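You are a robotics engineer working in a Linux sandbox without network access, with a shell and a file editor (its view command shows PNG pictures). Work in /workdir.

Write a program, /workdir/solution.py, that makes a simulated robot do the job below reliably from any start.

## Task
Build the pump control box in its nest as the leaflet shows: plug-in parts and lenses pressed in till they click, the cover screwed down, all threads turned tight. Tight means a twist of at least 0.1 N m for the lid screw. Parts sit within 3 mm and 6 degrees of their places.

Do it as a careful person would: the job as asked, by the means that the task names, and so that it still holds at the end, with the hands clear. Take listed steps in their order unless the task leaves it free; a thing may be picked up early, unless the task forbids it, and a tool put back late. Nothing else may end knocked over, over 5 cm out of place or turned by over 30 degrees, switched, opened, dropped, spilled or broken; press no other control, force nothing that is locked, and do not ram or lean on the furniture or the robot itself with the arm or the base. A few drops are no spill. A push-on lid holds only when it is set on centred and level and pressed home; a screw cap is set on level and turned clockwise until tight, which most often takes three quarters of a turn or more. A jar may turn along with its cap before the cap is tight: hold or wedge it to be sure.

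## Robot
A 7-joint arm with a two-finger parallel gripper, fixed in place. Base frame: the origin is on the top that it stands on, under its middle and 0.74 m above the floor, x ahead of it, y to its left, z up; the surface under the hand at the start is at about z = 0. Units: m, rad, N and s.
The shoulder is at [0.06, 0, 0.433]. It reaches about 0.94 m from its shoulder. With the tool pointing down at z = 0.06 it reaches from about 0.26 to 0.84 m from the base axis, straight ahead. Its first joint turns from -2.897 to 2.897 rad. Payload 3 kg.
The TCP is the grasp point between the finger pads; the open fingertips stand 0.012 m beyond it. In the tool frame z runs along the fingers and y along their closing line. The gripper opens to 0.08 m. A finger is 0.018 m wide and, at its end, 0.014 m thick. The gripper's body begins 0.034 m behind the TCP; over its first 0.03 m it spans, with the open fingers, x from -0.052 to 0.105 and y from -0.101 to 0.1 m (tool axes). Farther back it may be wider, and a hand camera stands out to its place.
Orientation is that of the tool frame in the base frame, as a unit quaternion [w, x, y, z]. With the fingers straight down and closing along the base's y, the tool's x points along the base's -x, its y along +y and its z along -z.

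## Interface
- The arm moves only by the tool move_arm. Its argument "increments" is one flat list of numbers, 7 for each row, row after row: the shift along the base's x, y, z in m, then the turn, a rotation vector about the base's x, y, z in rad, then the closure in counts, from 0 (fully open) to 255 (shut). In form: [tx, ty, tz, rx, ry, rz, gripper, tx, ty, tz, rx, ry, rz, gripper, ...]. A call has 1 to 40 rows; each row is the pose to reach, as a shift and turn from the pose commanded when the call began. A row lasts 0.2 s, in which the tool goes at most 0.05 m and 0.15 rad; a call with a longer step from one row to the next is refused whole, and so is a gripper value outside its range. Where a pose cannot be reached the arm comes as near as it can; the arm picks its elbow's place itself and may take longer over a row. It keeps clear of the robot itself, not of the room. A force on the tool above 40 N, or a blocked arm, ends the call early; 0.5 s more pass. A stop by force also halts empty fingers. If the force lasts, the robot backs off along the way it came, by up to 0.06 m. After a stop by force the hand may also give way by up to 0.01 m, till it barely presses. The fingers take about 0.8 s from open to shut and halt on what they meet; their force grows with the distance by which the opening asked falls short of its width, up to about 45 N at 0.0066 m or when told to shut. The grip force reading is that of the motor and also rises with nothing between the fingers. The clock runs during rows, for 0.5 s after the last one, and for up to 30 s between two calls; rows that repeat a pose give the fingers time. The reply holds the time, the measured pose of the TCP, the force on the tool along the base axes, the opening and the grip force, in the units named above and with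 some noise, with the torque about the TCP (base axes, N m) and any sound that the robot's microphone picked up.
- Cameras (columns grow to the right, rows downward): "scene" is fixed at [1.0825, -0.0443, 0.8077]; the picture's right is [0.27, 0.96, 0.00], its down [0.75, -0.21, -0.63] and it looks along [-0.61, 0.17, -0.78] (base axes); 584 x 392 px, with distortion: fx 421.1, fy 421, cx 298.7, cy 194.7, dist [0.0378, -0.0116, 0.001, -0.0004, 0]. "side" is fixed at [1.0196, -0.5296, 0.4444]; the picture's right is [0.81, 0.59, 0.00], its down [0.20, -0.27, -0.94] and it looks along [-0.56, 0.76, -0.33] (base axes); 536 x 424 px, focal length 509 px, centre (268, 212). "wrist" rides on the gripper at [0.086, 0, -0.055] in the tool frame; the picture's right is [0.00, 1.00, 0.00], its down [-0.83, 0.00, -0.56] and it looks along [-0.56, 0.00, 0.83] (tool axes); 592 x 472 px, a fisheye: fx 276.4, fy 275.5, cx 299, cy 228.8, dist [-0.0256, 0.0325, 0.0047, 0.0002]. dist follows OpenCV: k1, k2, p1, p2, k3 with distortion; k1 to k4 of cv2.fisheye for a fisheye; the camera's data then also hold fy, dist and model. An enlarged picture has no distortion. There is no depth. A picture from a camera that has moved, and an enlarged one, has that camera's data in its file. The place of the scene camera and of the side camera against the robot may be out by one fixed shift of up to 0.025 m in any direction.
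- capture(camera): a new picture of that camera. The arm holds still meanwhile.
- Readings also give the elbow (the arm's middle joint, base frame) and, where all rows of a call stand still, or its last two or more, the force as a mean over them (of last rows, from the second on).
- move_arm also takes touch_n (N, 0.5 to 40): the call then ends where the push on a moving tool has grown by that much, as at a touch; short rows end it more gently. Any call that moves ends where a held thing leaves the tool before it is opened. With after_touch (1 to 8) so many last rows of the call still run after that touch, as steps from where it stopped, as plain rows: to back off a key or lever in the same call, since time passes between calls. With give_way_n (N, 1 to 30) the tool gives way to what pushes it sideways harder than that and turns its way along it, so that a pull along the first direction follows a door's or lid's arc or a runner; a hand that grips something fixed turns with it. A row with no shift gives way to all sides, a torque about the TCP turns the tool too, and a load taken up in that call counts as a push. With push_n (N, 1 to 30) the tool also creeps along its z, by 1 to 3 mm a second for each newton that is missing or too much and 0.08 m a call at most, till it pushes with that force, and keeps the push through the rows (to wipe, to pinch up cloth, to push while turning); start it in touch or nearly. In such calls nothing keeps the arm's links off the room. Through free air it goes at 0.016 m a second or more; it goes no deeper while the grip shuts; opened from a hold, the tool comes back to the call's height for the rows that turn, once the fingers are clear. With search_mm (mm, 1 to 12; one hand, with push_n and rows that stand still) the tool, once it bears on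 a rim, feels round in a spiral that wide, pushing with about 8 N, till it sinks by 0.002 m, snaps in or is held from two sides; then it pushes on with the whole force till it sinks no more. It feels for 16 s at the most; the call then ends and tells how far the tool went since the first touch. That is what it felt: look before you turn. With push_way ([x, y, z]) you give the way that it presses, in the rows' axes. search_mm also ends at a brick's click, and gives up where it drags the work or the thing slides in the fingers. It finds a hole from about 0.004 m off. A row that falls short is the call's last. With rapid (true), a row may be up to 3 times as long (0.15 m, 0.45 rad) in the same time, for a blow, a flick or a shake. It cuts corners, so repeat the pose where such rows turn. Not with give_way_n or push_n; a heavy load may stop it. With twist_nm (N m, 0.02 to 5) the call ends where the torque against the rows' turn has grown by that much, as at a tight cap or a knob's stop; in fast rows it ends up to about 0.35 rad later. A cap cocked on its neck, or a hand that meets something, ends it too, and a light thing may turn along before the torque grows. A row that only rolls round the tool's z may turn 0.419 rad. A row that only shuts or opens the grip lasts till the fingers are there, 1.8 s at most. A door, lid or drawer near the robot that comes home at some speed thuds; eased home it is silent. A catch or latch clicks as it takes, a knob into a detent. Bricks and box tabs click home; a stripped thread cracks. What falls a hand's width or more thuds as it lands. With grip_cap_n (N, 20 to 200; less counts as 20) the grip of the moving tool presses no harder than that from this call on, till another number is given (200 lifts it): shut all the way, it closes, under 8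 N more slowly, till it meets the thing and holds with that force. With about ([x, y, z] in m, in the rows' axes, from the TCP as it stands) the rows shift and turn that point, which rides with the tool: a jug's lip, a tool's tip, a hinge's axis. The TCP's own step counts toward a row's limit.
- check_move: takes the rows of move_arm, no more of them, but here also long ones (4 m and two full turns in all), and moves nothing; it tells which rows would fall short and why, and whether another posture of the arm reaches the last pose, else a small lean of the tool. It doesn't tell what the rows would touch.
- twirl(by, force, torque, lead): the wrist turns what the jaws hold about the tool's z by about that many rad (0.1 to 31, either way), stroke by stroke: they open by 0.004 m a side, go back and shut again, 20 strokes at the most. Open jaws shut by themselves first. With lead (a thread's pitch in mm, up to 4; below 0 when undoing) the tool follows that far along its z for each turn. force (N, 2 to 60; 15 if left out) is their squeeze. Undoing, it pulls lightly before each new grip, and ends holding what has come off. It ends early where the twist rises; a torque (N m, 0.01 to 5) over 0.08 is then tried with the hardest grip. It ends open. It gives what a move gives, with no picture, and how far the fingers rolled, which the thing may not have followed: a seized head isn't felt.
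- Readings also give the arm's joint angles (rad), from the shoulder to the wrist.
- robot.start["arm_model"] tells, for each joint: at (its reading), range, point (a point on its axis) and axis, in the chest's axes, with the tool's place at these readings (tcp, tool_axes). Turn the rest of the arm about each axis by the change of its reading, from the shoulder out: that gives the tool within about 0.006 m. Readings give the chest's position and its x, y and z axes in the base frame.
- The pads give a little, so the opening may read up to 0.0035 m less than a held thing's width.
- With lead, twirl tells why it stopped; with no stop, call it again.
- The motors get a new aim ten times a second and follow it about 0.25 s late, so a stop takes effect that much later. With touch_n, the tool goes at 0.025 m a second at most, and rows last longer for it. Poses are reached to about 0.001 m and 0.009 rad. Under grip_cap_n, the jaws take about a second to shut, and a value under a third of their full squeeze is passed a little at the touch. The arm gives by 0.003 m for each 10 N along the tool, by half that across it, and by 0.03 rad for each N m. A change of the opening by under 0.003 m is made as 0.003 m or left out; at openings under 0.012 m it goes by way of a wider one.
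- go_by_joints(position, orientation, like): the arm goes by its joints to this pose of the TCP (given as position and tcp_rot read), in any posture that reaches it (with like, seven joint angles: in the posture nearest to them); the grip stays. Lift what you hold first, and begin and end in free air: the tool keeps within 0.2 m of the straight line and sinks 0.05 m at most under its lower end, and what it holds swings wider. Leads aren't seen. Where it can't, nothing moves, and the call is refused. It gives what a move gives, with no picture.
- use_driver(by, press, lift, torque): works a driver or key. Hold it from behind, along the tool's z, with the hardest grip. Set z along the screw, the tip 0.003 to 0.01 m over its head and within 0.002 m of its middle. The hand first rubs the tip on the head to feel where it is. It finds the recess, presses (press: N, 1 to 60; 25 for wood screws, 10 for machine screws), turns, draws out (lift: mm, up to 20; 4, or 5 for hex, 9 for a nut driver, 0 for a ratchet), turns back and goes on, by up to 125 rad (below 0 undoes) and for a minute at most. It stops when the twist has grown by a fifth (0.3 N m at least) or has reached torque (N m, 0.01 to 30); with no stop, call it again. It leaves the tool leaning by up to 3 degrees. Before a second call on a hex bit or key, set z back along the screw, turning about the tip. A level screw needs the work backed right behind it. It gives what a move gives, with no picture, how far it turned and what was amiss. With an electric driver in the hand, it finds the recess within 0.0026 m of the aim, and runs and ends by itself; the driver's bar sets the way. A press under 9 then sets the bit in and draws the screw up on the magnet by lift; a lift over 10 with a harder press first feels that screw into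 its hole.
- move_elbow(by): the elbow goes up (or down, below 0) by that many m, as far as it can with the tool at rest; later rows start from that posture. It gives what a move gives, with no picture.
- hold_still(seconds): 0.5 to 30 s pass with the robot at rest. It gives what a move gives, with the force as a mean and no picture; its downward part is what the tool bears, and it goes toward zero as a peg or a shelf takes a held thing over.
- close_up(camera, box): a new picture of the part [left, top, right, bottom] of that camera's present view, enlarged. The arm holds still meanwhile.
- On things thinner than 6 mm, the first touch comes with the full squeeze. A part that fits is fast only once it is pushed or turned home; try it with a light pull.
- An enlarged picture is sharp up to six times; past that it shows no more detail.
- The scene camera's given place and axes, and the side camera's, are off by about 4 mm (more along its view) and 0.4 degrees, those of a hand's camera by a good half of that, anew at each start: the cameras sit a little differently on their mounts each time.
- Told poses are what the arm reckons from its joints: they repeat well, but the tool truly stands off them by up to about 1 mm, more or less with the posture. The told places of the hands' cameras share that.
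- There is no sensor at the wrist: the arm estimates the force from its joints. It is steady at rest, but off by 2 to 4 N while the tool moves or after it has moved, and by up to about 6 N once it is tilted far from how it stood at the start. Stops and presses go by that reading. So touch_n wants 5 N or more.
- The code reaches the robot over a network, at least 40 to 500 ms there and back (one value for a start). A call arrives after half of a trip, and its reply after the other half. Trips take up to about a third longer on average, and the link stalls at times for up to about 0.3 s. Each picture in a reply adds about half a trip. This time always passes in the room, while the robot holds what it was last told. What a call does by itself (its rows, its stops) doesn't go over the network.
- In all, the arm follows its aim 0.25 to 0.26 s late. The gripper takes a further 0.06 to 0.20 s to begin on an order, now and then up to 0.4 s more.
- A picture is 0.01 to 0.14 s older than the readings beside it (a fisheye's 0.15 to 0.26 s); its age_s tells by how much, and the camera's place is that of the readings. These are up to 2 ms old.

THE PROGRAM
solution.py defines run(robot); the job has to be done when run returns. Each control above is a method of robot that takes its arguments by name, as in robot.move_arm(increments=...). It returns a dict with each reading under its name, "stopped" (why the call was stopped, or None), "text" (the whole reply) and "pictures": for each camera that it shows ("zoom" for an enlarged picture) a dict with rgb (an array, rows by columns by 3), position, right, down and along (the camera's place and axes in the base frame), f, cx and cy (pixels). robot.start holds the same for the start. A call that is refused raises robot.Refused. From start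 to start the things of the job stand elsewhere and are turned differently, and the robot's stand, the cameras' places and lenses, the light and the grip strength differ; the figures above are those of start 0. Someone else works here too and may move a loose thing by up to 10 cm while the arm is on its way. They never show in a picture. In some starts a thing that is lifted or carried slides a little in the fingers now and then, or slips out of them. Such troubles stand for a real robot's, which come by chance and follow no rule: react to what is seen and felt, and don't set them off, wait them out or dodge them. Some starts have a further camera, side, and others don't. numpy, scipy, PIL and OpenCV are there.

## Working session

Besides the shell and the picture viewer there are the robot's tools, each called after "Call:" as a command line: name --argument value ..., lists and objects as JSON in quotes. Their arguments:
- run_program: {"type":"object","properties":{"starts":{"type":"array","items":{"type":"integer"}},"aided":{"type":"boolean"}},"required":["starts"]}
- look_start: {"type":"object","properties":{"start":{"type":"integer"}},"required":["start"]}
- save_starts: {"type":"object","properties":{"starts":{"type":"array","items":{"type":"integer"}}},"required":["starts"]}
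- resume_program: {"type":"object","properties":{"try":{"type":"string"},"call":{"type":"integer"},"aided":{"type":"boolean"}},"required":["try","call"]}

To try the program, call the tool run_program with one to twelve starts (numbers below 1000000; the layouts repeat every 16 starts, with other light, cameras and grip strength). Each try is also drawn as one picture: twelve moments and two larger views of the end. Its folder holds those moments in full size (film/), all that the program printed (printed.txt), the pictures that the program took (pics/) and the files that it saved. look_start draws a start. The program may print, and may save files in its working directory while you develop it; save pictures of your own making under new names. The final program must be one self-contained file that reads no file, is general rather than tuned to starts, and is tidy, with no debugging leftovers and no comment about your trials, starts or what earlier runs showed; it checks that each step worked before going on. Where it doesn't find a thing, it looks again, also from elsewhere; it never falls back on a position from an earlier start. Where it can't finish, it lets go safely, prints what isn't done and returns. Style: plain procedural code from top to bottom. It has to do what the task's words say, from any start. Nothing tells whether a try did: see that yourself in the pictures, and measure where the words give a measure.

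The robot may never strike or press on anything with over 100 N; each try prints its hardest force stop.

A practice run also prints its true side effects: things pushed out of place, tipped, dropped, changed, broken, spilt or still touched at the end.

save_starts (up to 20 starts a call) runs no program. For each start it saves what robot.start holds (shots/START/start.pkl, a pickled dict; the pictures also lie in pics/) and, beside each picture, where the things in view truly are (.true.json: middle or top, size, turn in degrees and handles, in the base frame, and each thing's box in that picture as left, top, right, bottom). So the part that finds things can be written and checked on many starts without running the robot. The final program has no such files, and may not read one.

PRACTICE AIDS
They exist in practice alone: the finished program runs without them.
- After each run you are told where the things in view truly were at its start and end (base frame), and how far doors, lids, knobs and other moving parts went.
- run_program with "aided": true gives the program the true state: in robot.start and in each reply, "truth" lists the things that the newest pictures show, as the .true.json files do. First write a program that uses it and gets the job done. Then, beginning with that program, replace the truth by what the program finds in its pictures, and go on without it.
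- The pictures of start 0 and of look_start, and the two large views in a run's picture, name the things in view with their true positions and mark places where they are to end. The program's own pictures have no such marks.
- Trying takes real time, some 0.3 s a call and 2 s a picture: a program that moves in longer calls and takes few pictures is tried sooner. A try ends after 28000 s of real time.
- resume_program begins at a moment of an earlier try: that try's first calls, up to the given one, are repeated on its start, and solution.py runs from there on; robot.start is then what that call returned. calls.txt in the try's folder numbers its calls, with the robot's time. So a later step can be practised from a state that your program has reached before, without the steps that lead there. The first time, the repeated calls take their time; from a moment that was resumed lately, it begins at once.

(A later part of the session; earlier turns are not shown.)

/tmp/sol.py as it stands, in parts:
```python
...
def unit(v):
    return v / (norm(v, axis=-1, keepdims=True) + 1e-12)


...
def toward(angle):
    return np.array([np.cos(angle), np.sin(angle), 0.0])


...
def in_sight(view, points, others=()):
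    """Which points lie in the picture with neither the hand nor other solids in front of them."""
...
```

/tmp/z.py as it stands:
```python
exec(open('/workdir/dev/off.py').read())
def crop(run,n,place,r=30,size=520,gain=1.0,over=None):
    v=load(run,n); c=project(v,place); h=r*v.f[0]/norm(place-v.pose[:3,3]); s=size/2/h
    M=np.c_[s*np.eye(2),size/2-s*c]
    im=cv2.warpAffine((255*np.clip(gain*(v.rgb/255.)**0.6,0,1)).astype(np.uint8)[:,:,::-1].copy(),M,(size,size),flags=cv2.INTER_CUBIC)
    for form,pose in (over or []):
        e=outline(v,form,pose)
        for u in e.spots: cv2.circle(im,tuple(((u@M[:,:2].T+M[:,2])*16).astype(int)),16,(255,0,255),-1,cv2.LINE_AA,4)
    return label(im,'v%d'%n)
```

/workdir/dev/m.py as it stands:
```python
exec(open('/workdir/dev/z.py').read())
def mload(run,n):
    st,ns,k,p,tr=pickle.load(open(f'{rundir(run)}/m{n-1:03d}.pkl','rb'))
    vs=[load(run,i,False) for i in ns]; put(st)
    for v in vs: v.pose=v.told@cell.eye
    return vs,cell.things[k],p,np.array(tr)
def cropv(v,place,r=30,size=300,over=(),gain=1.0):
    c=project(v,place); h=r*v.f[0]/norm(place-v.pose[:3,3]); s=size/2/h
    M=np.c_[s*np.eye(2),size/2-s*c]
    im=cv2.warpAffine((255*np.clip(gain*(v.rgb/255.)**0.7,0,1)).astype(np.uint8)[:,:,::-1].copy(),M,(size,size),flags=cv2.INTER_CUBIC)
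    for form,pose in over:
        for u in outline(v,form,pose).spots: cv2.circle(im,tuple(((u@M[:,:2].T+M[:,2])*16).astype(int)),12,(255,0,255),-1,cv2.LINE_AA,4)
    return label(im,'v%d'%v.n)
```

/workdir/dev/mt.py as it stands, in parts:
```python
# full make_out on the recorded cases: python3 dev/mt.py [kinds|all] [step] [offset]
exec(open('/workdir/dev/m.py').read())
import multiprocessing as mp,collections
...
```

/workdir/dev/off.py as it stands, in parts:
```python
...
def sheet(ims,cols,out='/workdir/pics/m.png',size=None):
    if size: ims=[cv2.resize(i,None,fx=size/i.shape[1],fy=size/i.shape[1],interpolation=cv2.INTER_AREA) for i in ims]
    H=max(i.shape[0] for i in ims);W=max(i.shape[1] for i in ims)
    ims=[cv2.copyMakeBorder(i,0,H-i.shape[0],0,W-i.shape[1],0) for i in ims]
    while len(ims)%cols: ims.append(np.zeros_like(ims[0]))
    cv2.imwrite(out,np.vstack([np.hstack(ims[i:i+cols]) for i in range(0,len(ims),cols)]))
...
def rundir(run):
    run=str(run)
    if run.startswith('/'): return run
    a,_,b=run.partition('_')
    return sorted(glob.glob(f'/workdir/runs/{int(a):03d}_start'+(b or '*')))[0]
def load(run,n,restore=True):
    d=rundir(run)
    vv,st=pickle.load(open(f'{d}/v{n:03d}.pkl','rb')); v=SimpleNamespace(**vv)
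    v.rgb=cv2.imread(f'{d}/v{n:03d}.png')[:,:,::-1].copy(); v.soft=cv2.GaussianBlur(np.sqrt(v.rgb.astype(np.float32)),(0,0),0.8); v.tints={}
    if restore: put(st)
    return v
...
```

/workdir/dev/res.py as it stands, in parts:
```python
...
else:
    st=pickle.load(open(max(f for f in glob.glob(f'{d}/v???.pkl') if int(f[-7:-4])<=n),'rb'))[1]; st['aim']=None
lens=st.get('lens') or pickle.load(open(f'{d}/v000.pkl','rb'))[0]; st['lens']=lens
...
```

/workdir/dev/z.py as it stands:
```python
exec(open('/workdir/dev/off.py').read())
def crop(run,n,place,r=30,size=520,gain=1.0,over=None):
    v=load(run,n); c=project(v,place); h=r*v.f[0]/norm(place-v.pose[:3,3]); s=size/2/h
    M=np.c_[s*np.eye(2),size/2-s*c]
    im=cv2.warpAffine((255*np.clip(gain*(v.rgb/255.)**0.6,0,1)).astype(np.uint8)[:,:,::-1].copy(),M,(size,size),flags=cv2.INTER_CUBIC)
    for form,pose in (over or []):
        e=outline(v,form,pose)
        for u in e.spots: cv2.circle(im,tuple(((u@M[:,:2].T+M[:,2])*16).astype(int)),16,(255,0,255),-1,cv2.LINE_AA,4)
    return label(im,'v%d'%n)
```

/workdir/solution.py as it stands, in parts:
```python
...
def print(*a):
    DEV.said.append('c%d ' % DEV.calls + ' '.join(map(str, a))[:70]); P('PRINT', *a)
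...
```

View /workdir/pics/leaflet.png

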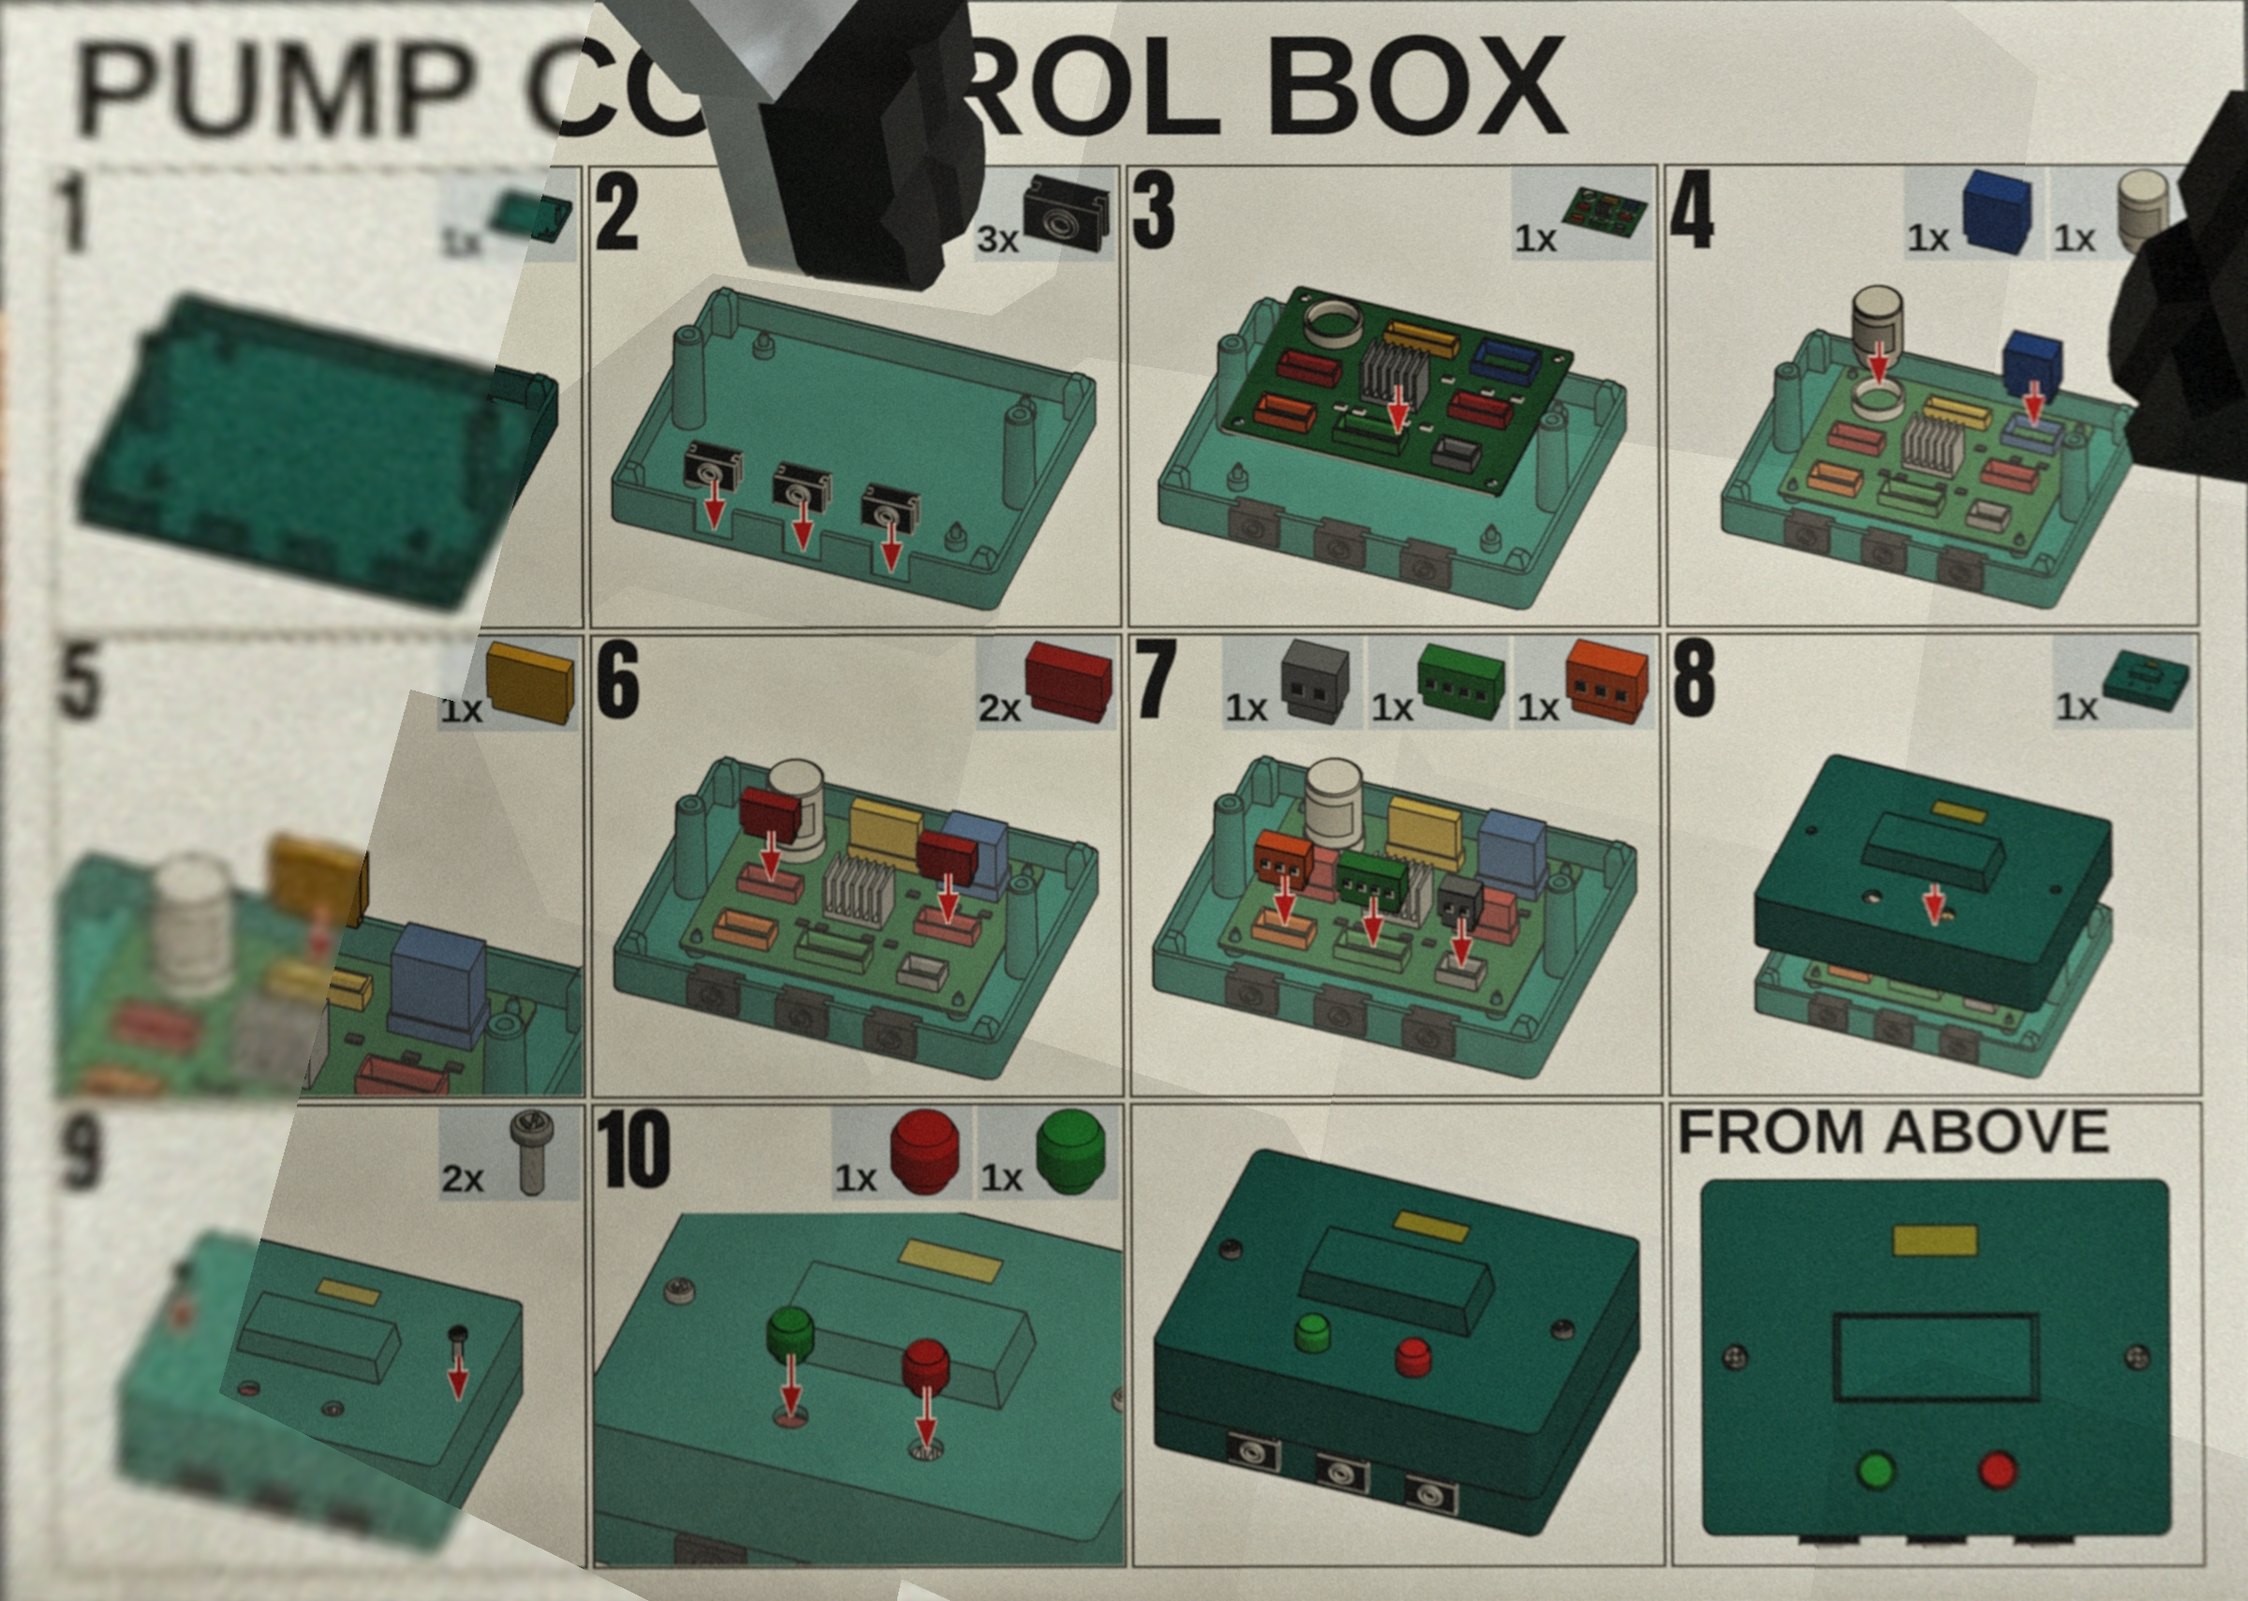

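```bash
cd /workdir && cat > /tmp/p.py <<'E'
exec(open('/workdir/dev/m.py').read())
run='50_114'
ns=sorted(int(f[-7:-4]) for f in glob.glob(rundir(run)+'/v???.pkl'))
items=[('mains',(611,164,13),-24),('motor',(668,192,13),26),('sensor',(628,50,13),-16),('grommet',(401,135,9),-35)]
vs=[]
for n in ns:
    if 0<n<330:
        v=load(run,n); vs.append(v)
ims=[]
for name,p,yaw in items:
    p=np.array(p,float); nrm=toward(np.radians(yaw-90))
    for side in (1,-1):
        c=[]
        for v in vs:
            if name=='grommet' and v.n>75: continue
            ray=v.pose[:3,3]-p
            if in_sight(v,p[None])[0]: c.append((side*unit(ray)@nrm*v.f[0]/norm(ray),v.n,v))
        c.sort(key=lambda x:-x[0])
        for s,n,v in c[:2]:
            im=cropv(v,p,24,330,gain=1.3 if name in('grommet','sensor') else 1); cv2.putText(im,name+(' front' if side>0 else ' back'),(4,320),0,0.7,(0,255,255),2); ims.append(im)
sheet(ims,4)
E
python /tmp/p.py
```

```text
(no output)
```

View /workdir/pics/m.png

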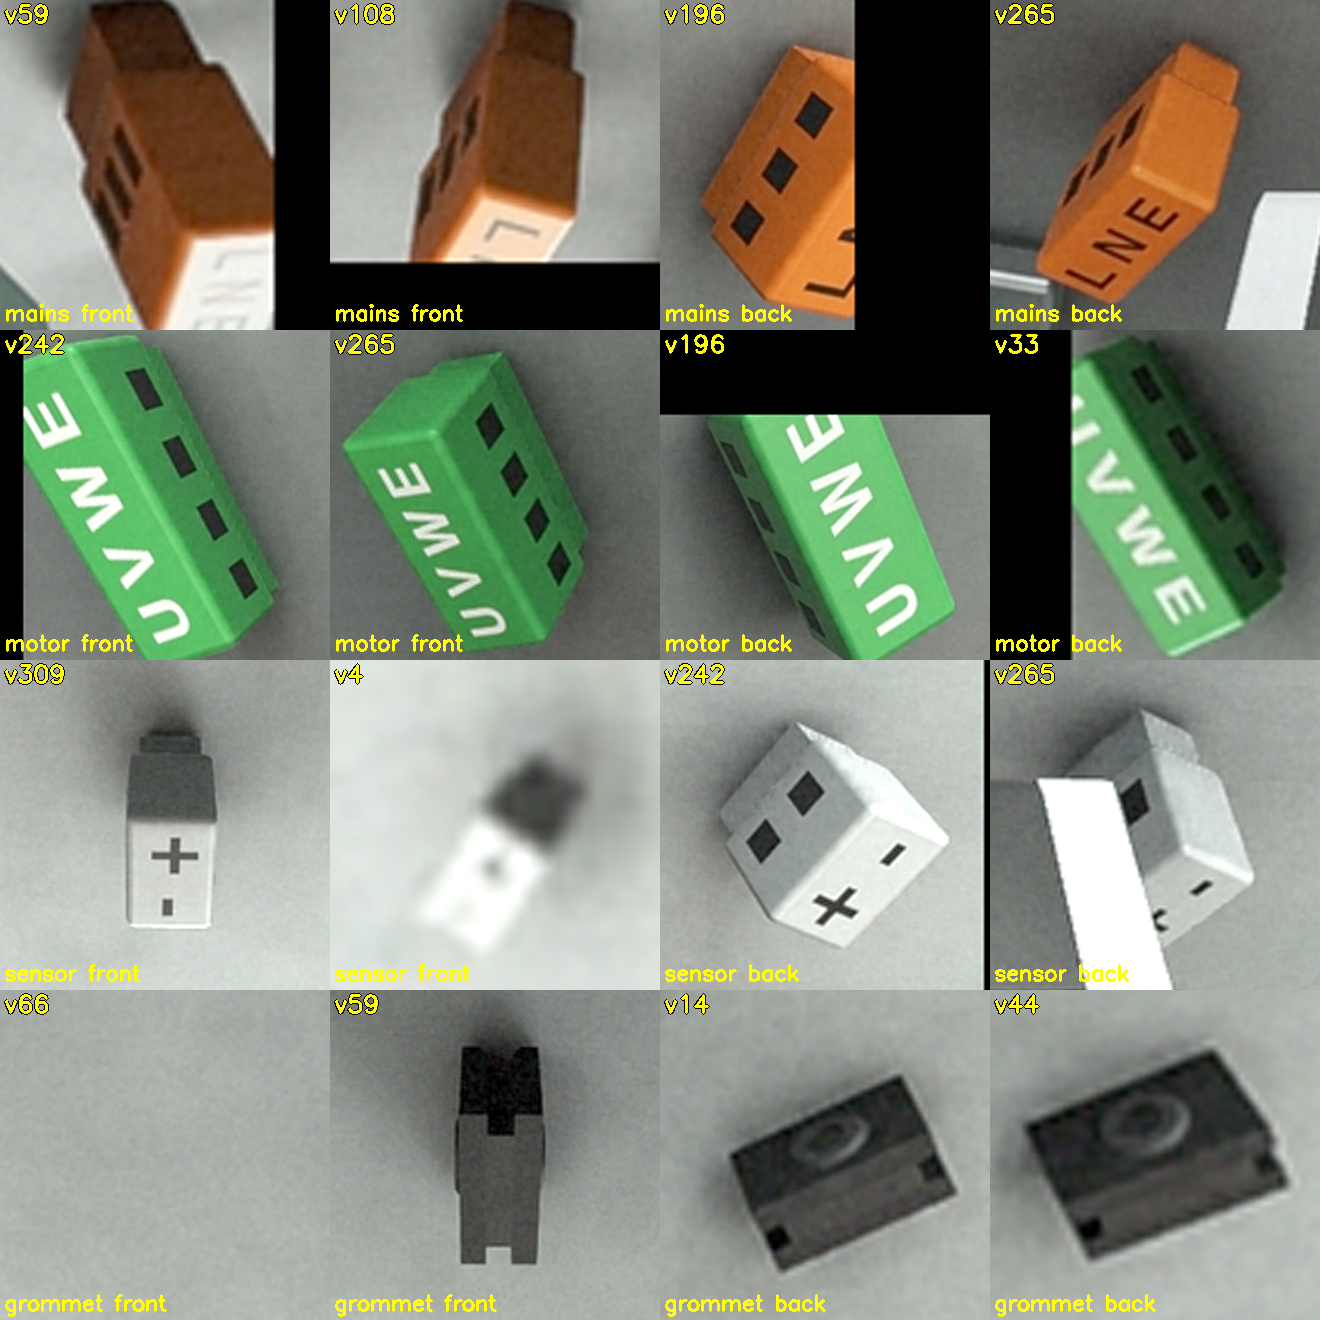

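```bash
cd /workdir && cat src/d_cam.py src/e_fit.py; sh dev/mk.sh final; python -m pyflakes solution.py 2>&1 | head; awk 'length>130' solution.py | wc -l; python - <<'E'
import ast,re
s=open('/workdir/solution.py').read(); t=ast.parse(s)
for n in t.body:
    names=[n.name] if isinstance(n,(ast.FunctionDef,ast.ClassDef)) else [x.id for a in getattr(n,'targets',[]) for x in ast.walk(a) if isinstance(x,ast.Name)]
    for x in names:
        if len(re.findall(r'\b'+x+r'\b',s))<2: print('unused',x)
print([l for l in s.split('\n') if re.search(r'\b(start|trial|debug|truth|open\(|pickle|TODO)\b',l)])
E
```

```text
# ---------------------------------------------------------------- the hand camera

def nudge(x):
    """A small displacement: three shifts in mm, three turns in degrees."""
    return frame(x[:3], rot(np.radians(x[3:6])))


def told_pose(picture):
    u, _, vt = np.linalg.svd(np.array([picture[axis] for axis in ("right", "down", "along")]).T)
    return frame(1000 * np.array(picture["position"]), u @ vt)


def view_of(picture):
    told = told_pose(picture)
    return SimpleNamespace(rgb=picture["rgb"], told=told, pose=told @ cell.eye, tool=cell.tool,
                           f=np.array([picture["f"], picture.get("fy", picture["f"])]),
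                           centre=np.array([picture["cx"], picture["cy"]]),
                           fisheye=picture["dist"] if picture.get("model") == "fisheye" else None,
                           size=np.array(picture["rgb"].shape[1::-1]), gap=cell.gap, tints={},
                           soft=cv2.GaussianBlur(np.sqrt(picture["rgb"].astype(np.float32)), (0, 0), 0.8))


def project(view, points, pose=None):
    pose = view.pose if pose is None else pose
    p = (np.asarray(points, float) - pose[:3, 3]) @ pose[:3, :3]
    if view.fisheye is None:
        return p[..., :2] / np.maximum(p[..., 2:], 1.0) * view.f + view.centre
    r = norm(p[..., :2], axis=-1, keepdims=True) + 1e-9
    t = np.arctan2(r, p[..., 2:])
    k = view.fisheye
    return p[..., :2] / r * t * (1 + k[0] * t ** 2 + k[1] * t ** 4 + k[2] * t ** 6 + k[3] * t ** 8) * view.f + view.centre


def steady():
    """Pictures are a little older than their readings, so the arm has to be at rest."""
    note(cell.robot.hold_still(seconds=0.5))


def capture():
    steady()
    return view_of(note(cell.robot.capture(camera="wrist"))["pictures"]["wrist"])


def enlarge(place, radius):
    """An enlarged picture of what lies within radius of a place."""
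    steady()
    eye = cell.tool @ cell.mount @ cell.eye
    half = np.clip(cell.lens.f[0] * np.arctan(radius / norm(place - eye[:3, 3])), 36, 200)
    middle = np.clip(project(cell.lens, place, eye), half, cell.lens.size - half)
    box = [int(v) for v in (*(middle - half), *(middle + half))]
    return view_of(note(cell.robot.close_up(camera="wrist", box=box))["pictures"]["zoom"])


# ---------------------------------------------------------------- matching shapes to pictures

HUES = {"red": (3, 9), "orange": (23, 9), "yellow": (44, 11), "lemon": (62, 22), "green": (125, 22), "teal": (171, 12),
        "blue": (218, 22)}


def ramp(values, none, full):
    return np.clip((values - none) / (full - none), 0, 1)


def tint(view, colour):
    """How surely each pixel has a colour, from 0 to 1."""
    if colour not in view.tints:
        balanced = (cv2.GaussianBlur(view.rgb.astype(float), (0, 0), 0.7) / cell.grey).astype(np.float32)
        hue, saturation, value = cv2.split(cv2.cvtColor(balanced, cv2.COLOR_RGB2HSV))
        if colour in HUES:
            middle, spread = HUES[colour]
            off = np.abs((hue - middle + 180) % 360 - 180)
            sure = ramp(saturation, 0.2, 0.45) * ramp(off, spread + 5, spread) * ramp(value, 8, 16)
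        elif colour == "black":
            usual = cv2.medianBlur(cv2.resize(view.rgb[..., 1], (64, 64), interpolation=cv2.INTER_AREA), 31)
            sure = ramp(value / (cv2.resize(usual, view.size) + 1.0), 0.7, 0.45) * ramp(saturation * value, 30, 20)
        elif colour == "white":
            sure = ramp(value / np.percentile(value, 97), 0.5, 1.0) * ramp(saturation, 0.4, 0.25)
        else:
            sure = ramp(saturation, 0.4, 0.25)
        view.tints[colour] = sure.astype(np.float32)
    return view.tints[colour]


def sample(view, layer, points):
    """The values of a layer of a picture where points show."""
    spots = np.clip(project(view, points) + 0.5, 0, view.size - 1).astype(int)
    return layer[spots[..., 1], spots[..., 0]]


def in_sight(view, points, others=()):
    """Which points lie in the picture with neither the hand nor other solids in front of them."""
    eye, spots = view.pose[:3, 3], project(view, points)
    seen = ((spots > 4) & (spots < view.size - 5)).all(1) & (unit(points - eye) @ view.pose[:3, 2] > 0.5)
    for solids, T in [*others, (hand_solids(view.gap), view.tool)]:
        seen &= ~blocked(solids, apply(inv(T), points), apply(inv(T), eye)).any(1)
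    return seen


def outline(view, form, pose, others=()):
    """The edges of a shape that a view can show, as points in the shape's frame and in the picture."""
    eye = apply(inv(pose), view.pose[:3, 3])
    core, first, second, along = (form.edges[:, k:k + 3] for k in (0, 3, 6, 9))
    radius, owner = form.edges[:, 12], form.edges[:, 13]
    ray = unit(eye - core)
    a, b = (first * ray).sum(1), (second * ray).sum(1)
    crease = (a > 0) & (b > 0)
    out = unit(np.where(crease[:, None], first + second, abs(b)[:, None] * first + abs(a)[:, None] * second))
    points = core + radius[:, None] * out + 0.1 * ray * (owner < 0)[:, None]
    keep = np.flatnonzero((a * b < 0) | (crease & (radius < 2.5) & (np.minimum(a, b) > 0.1)))
    rest = owner[:, None] != np.arange(len(form.solids))
    keep = keep[~(blocked(form.solids, points[keep], eye) & rest[keep]).any(1)]
    beside = points[keep] + 0.5 * out[keep]
    backed = (blocked(form.solids, beside - 300 * ray[keep], eye) & rest[keep])[:, :form.matched].any(1)
    outer = ~backed & (owner[keep] >= 0) & ~crease[keep]
    spots, ahead, aside = project(view, apply(pose, [points[keep], points[keep] + along[keep], beside]))
    across = unit(ahead - spots)[:, ::-1] * [1, -1]
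    scale = view.f[0] / norm(points[keep] - eye, axis=1)
    weight = np.where(crease[keep], 0.3, 1.0) * np.clip(norm(ahead - spots, axis=1) / scale, 0.1, 1)
    seen = in_sight(view, apply(pose, points[keep]), others)
    across *= np.where((across * (aside - spots)).sum(1, keepdims=True) < 0, -1, 1)
    return SimpleNamespace(points=points[keep][seen], spots=spots[seen], across=across[seen], scale=scale[seen],
                           outer=outer[seen], weight=weight[seen] / max(weight.sum(), 1))


def trace(view, form, pose, reach, others=()):
    """Looks across each edge of a shape, reach mm to either side, for the edge in the picture."""
    edge = outline(view, form, pose, others)
    if len(edge.points) < 5:
        return None
    span = max(2.0, reach * np.median(edge.scale))
    steps = np.arange(-np.ceil(span) - 2.5, np.ceil(span) + 2.6, 0.5)
    line = edge.spots[:, None] + steps[:, None] * edge.across[:, None]
    grids = [(line + aside * edge.across[:, None, ::-1] * [1, -1]).astype(np.float32) for aside in range(-2, 3)]
    light, colour = (np.mean([cv2.remap(layer, grid, None, cv2.INTER_LINEAR, borderMode=cv2.BORDER_REPLICATE)
                              for grid in grids], 0) for layer in (view.soft, tint(view, form.colour)))
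    slope, steps = norm(light[:, 5:-3] - light[:, 3:-5], axis=2), steps[5:-5]
    left, middle, right = slope[:, :-2], slope[:, 1:-1], slope[:, 2:]
    peaks = middle * ((middle >= left) & (middle > right))
    leaves = ramp(colour[:, :-10] - colour[:, 10:], 0.1, 0.6) * edge.outer[:, None]
    best = np.arange(len(line)), (np.sqrt(peaks) * (0.15 + leaves) * np.exp(-(steps / span) ** 2)).argmax(1)
    offset = steps[best[1]] + 0.25 * (left - right)[best] / np.minimum((left - 2 * middle + right)[best], -1e-3)
    strength = ramp(peaks[best], 0.1, 0.3)
    close = np.exp(-(offset / np.maximum(1.0, (0.35 + form.radius / 200) * edge.scale)) ** 2)
    return SimpleNamespace(view=view, points=edge.points, spots=edge.spots + offset[:, None] * edge.across,
                           across=edge.across / edge.scale[:, None],
                           weight=edge.weight * strength * (1 + min(reach, 3) * leaves[best]),
                           shown=edge.weight.sum(), support=edge.weight @ (strength * close) / edge.weight.sum())


def signs_agree(view, form, pose, others):
    """How well the picture has a shape's colours where they belong, from 0 to 1."""
    agree = 1.0
    for colour, points in form.signs:
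        points = apply(pose, points)
        points = points[in_sight(view, points, others)]
        if len(points) > 2:
            agree *= ramp(sample(view, tint(view, colour), points).mean(), -0.1, 0.25)
    return agree


def fit(views, form, pose, slack, reaches, others=(), axes=np.eye(3), eye_slack=np.zeros(6)):
    """Moves a shape till its edges lie on those in the pictures.

    slack tells how far each of the six ways of a nudge is expected to go, along the given axes;
    eye_slack does the same for the camera on its mount.
    """
    pivot = frame(apply(pose, form.middle), axes)
    slack, x = np.r_[slack, eye_slack], np.zeros(12)
    free = np.flatnonzero(slack)

    def moved(x):
        return pivot @ nudge(x[:6] * slack[:6]) @ inv(pivot) @ pose, cell.eye @ nudge(x[6:] * slack[6:])

    def misses(x):
        T, eye = moved(x)
        return np.concatenate([((project(t.view, apply(T, t.points), t.view.told @ eye) - t.spots) * t.across).sum(1)
                               for t in traces])

    for reach in reaches:
        for view in views:
            view.pose = view.told @ moved(x)[1]
        traces = [t for t in (trace(view, form, moved(x)[0], reach, others) for view in views) if t]
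        if not traces:
            return SimpleNamespace(pose=pose, eye=cell.eye, support=0.0, shown=0.0)
        miss = misses(x)
        slopes = np.array([misses(x + 0.01 * np.eye(12)[k]) - miss for k in free]).T / 0.01
        trust, step = 1500 * np.concatenate([t.weight for t in traces]), np.zeros(len(free))
        for _ in range(6):
            weight = trust / (1 + ((miss + slopes @ step) / (0.35 * reach)) ** 2)
            step = -np.linalg.solve(slopes.T * weight @ slopes + np.eye(len(free)), slopes.T @ (weight * miss) + x[free])
        x[free] += step
    pose, eye = moved(x)
    return SimpleNamespace(pose=pose, eye=eye, shown=np.mean([t.shown for t in traces]),
                           support=np.mean([t.support * signs_agree(t.view, form, pose, others) for t in traces]))


def ground(view, spots, height):
    """Where the rays through pixels meet a level plane."""
    flat = (np.asarray(spots, float) - view.centre) / view.f
    if view.fisheye is None:
        rays = np.concatenate([flat, np.ones_like(flat[..., :1])], -1)
    else:
        angles = np.linspace(0, 1.5, 300)
        bent = angles * (1 + sum(k * angles ** (2 * i + 2) for i, k in enumerate(view.fisheye)))
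        angle = np.interp(norm(flat, axis=-1, keepdims=True), bent, angles)
        rays = np.concatenate([unit(flat) * np.sin(angle), np.cos(angle)], -1)
    rays = rays @ view.pose[:3, :3].T
    return view.pose[:3, 3] + rays * (height - view.pose[2, 3]) / np.minimum(rays[..., 2:], -0.05)


def edge_maps(view, corner, zoom, size):
    """For eight directions, how well an edge runs near each pixel of a rescaled cut-out."""
    soft = cv2.GaussianBlur(view.soft, (0, 0), 0.6 / zoom)
    cut = cv2.warpAffine(soft, np.c_[zoom * np.eye(2), -zoom * corner], (size, size), borderMode=cv2.BORDER_REPLICATE)
    dx, dy = cv2.Sobel(cut, cv2.CV_32F, 1, 0) / 8, cv2.Sobel(cut, cv2.CV_32F, 0, 1) / 8
    full = np.sqrt((dx ** 2 + dy ** 2).sum(2)) + 1e-6
    maps = []
    for angle in np.arange(8) * np.pi / 8:
        part = norm(dx * np.cos(angle) + dy * np.sin(angle), axis=2)
        sharp = part - 0.8 * cv2.blur(part, (9, 9))
        edge = np.clip(sharp / 0.3, 0, 1) * (part / full) ** 6
        maps.append(cv2.GaussianBlur(cv2.dilate(edge.astype(np.float32), np.ones((3, 3))), (0, 0), 1.0))
    return np.array(maps)


def rater(view, form, middle, radius, grain):
    """A function that rates, to about grain mm, how well a view shows a shape at a pose plus each of some shifts."""
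    zoom = norm(middle - view.pose[:3, 3]) / view.f[0] / grain
    size = 2 * (int(1.5 * radius / grain) + 80)
    corner = project(view, middle) - size / 2 / zoom
    maps = edge_maps(view, corner, zoom, size)

    def rate(pose, shifts):
        edge = outline(view, form, pose)
        some = slice(None, None, 1 + len(edge.points) // 90)
        spots = project(view, apply(pose, edge.points[some]) + shifts[:, None])
        cells = np.clip((spots - corner) * zoom + 0.5, 0, size - 1).astype(int)
        way = np.round(heading(edge.across[some].T) * 8 / np.pi).astype(int) % 8
        score = maps[way, cells[..., 1], cells[..., 0]] @ edge.weight[some] * some.step
        for colour, points in form.signs:
            points = apply(pose, points[::1 + len(points) // 40]) + shifts[:, None]
            score += 0.4 * sample(view, tint(view, colour), points).mean(1)
        return score

    return rate


def merit(result):
    return result.support * min(result.shown, 0.7)


def match(view, form, place, radius, rests, others):
    """The best pose of a shape that rests, in one of the given ways, within radius of a place."""
    grain = form.radius / 36
    rate = rater(view, form, place + apply(rests[0], form.middle)[2] * Z, radius, grain)
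    steps = np.arange(-radius, radius + grain, 2 * grain)
    shifts = np.array([(x, y, 0) for x in steps for y in steps if np.hypot(x, y) < radius + 2 * grain])
    found = []
    for rest in rests:
        poses = [at(*place, yaw) @ rest
                 for yaw in np.arange(0, (form.repeat if abs(rest[2, 2]) > 0.9 else 2 * np.pi) + 0.01, np.radians(5))]
        table = np.array([rate(pose, shifts) for pose in poses])
        scores = table.max(1)
        peaks = scores * (scores >= np.maximum(np.roll(scores, 1), np.roll(scores, -1)))
        found += [fit([view], form, shifted(poses[k], shifts[table[k].argmax()]), (9, 9, 0, 0, 0, 9),
                      grain * np.array([6, 4, 3, 2, 1, 1]), others) for k in np.argsort(-peaks)[:4]]
    return max(found, key=merit)


def attitudes(form):
    """The rotations that a shape may have after a fall, evenly spread."""
    spacing = 0.33 if form.repeat else 0.2
    return [rot(tilt * toward(way)) @ rot(spin * Z) for tilt in np.arange(0, form.most_tilt, spacing * 0.95)
            for way in np.linspace(0, 2 * np.pi, 1 + int(2 * np.pi * np.sin(tilt) / spacing), endpoint=False)
            for spin in np.arange(0, form.repeat + 0.01 - spacing / 2 * bool(form.repeat), spacing)]


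def match_in_space(views, form, middle, others):
    """The best poses of a shape, tilted anyhow, whose middle is near a place that several views show."""
    grain, reach = form.radius / 16, form.radius / 2
    fine, count = (grain, 9) if form.repeat else (0.6 * grain, 11)
    rates = [rater(view, form, middle, reach, fine) for view in views]
    shifts = np.array([shift for shift in itertools.product(np.linspace(-reach, reach, count), repeat=3) if norm(shift) < 1.1 * reach])
    poses = [frame(middle - R @ form.middle, R) for R in attitudes(form)]
    table = np.array([sum(rate(pose, shifts) for rate in rates) for pose in poses])
    found = [fit(views, form, shifted(poses[k], shifts[table[k].argmax()]), (9,) * 6, grain * np.array([3, 2, 1.5, 1]), others)
             for k in np.argsort(-table.max(1))[:14]]
    return [fit(views, form, result.pose, (9,) * 6, grain * np.array([1.5, 1, 0.7, 0.5, 0.5]), others)
            for result in sorted(found, key=merit)[-5:]]
1886 solution.py
python3.13: No module named pyflakes
8
unused run
['    start = cell.aim', '    ends = [(start, room(start)), (goal, max(room(goal), 1))]', '    ease = max(0.05, strain(start), strain(goal)) + 0.01', '    half = glide(start, goal, 10)', '    exits = [start, shifted(start, 40 * toward(bearing(start[:3, 3])))]', '    for need in (15, 5, min(room(start), 1) - 1.5):', '            corners = [B for A, B in zip([start] + corners, corners) if apart(A, B) > 0.01]', '            poses = [T for A, B in zip([start] + corners, corners) for T in glide(A, B, 18)]', '    picture = robot.start["pictures"]["wrist"]', '    note(robot.start)', '    cell.shoulder = 1000 * np.array(robot.start["chest position"]) + 60 * X']
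```

```bash
cd /workdir && cp solution.py /tmp/final_051.py && md5sum solution.py && tail -22 solution.py
```

```text
375ec251669f97110085bda8cf4dd8b3  solution.py
    pixels = picture["rgb"].reshape(-1, 3).astype(float)
    plain = pixels[(pixels.min(1) > 0.65 * pixels.max(1)) & (pixels.max(1) > 50) & (pixels.max(1) < 245)]
    cell.grey = np.median(plain / plain[:, 1:2], 0)
    cell.things = [new_thing(number, kind) for number, kind in enumerate(KINDS)]
    cell.base = things("base")[0]


def run(robot):
    begin(robot)
    steps = leaflet_steps()
    try:
        survey()
        for kind, host, seats in steps:
            while seats:
                build_in(kind, host, seats)
        print("The box is built.")
    except (Impasse, Setback, robot.Refused) as trouble:
        print(f"Stopped: {trouble}. Not built in: {', '.join(kind for kind, _, seats in steps for _ in seats)}.")
        with contextlib.suppress(Setback, robot.Refused):
            recover()
    with contextlib.suppress(Setback):
        rise_to(200)
```

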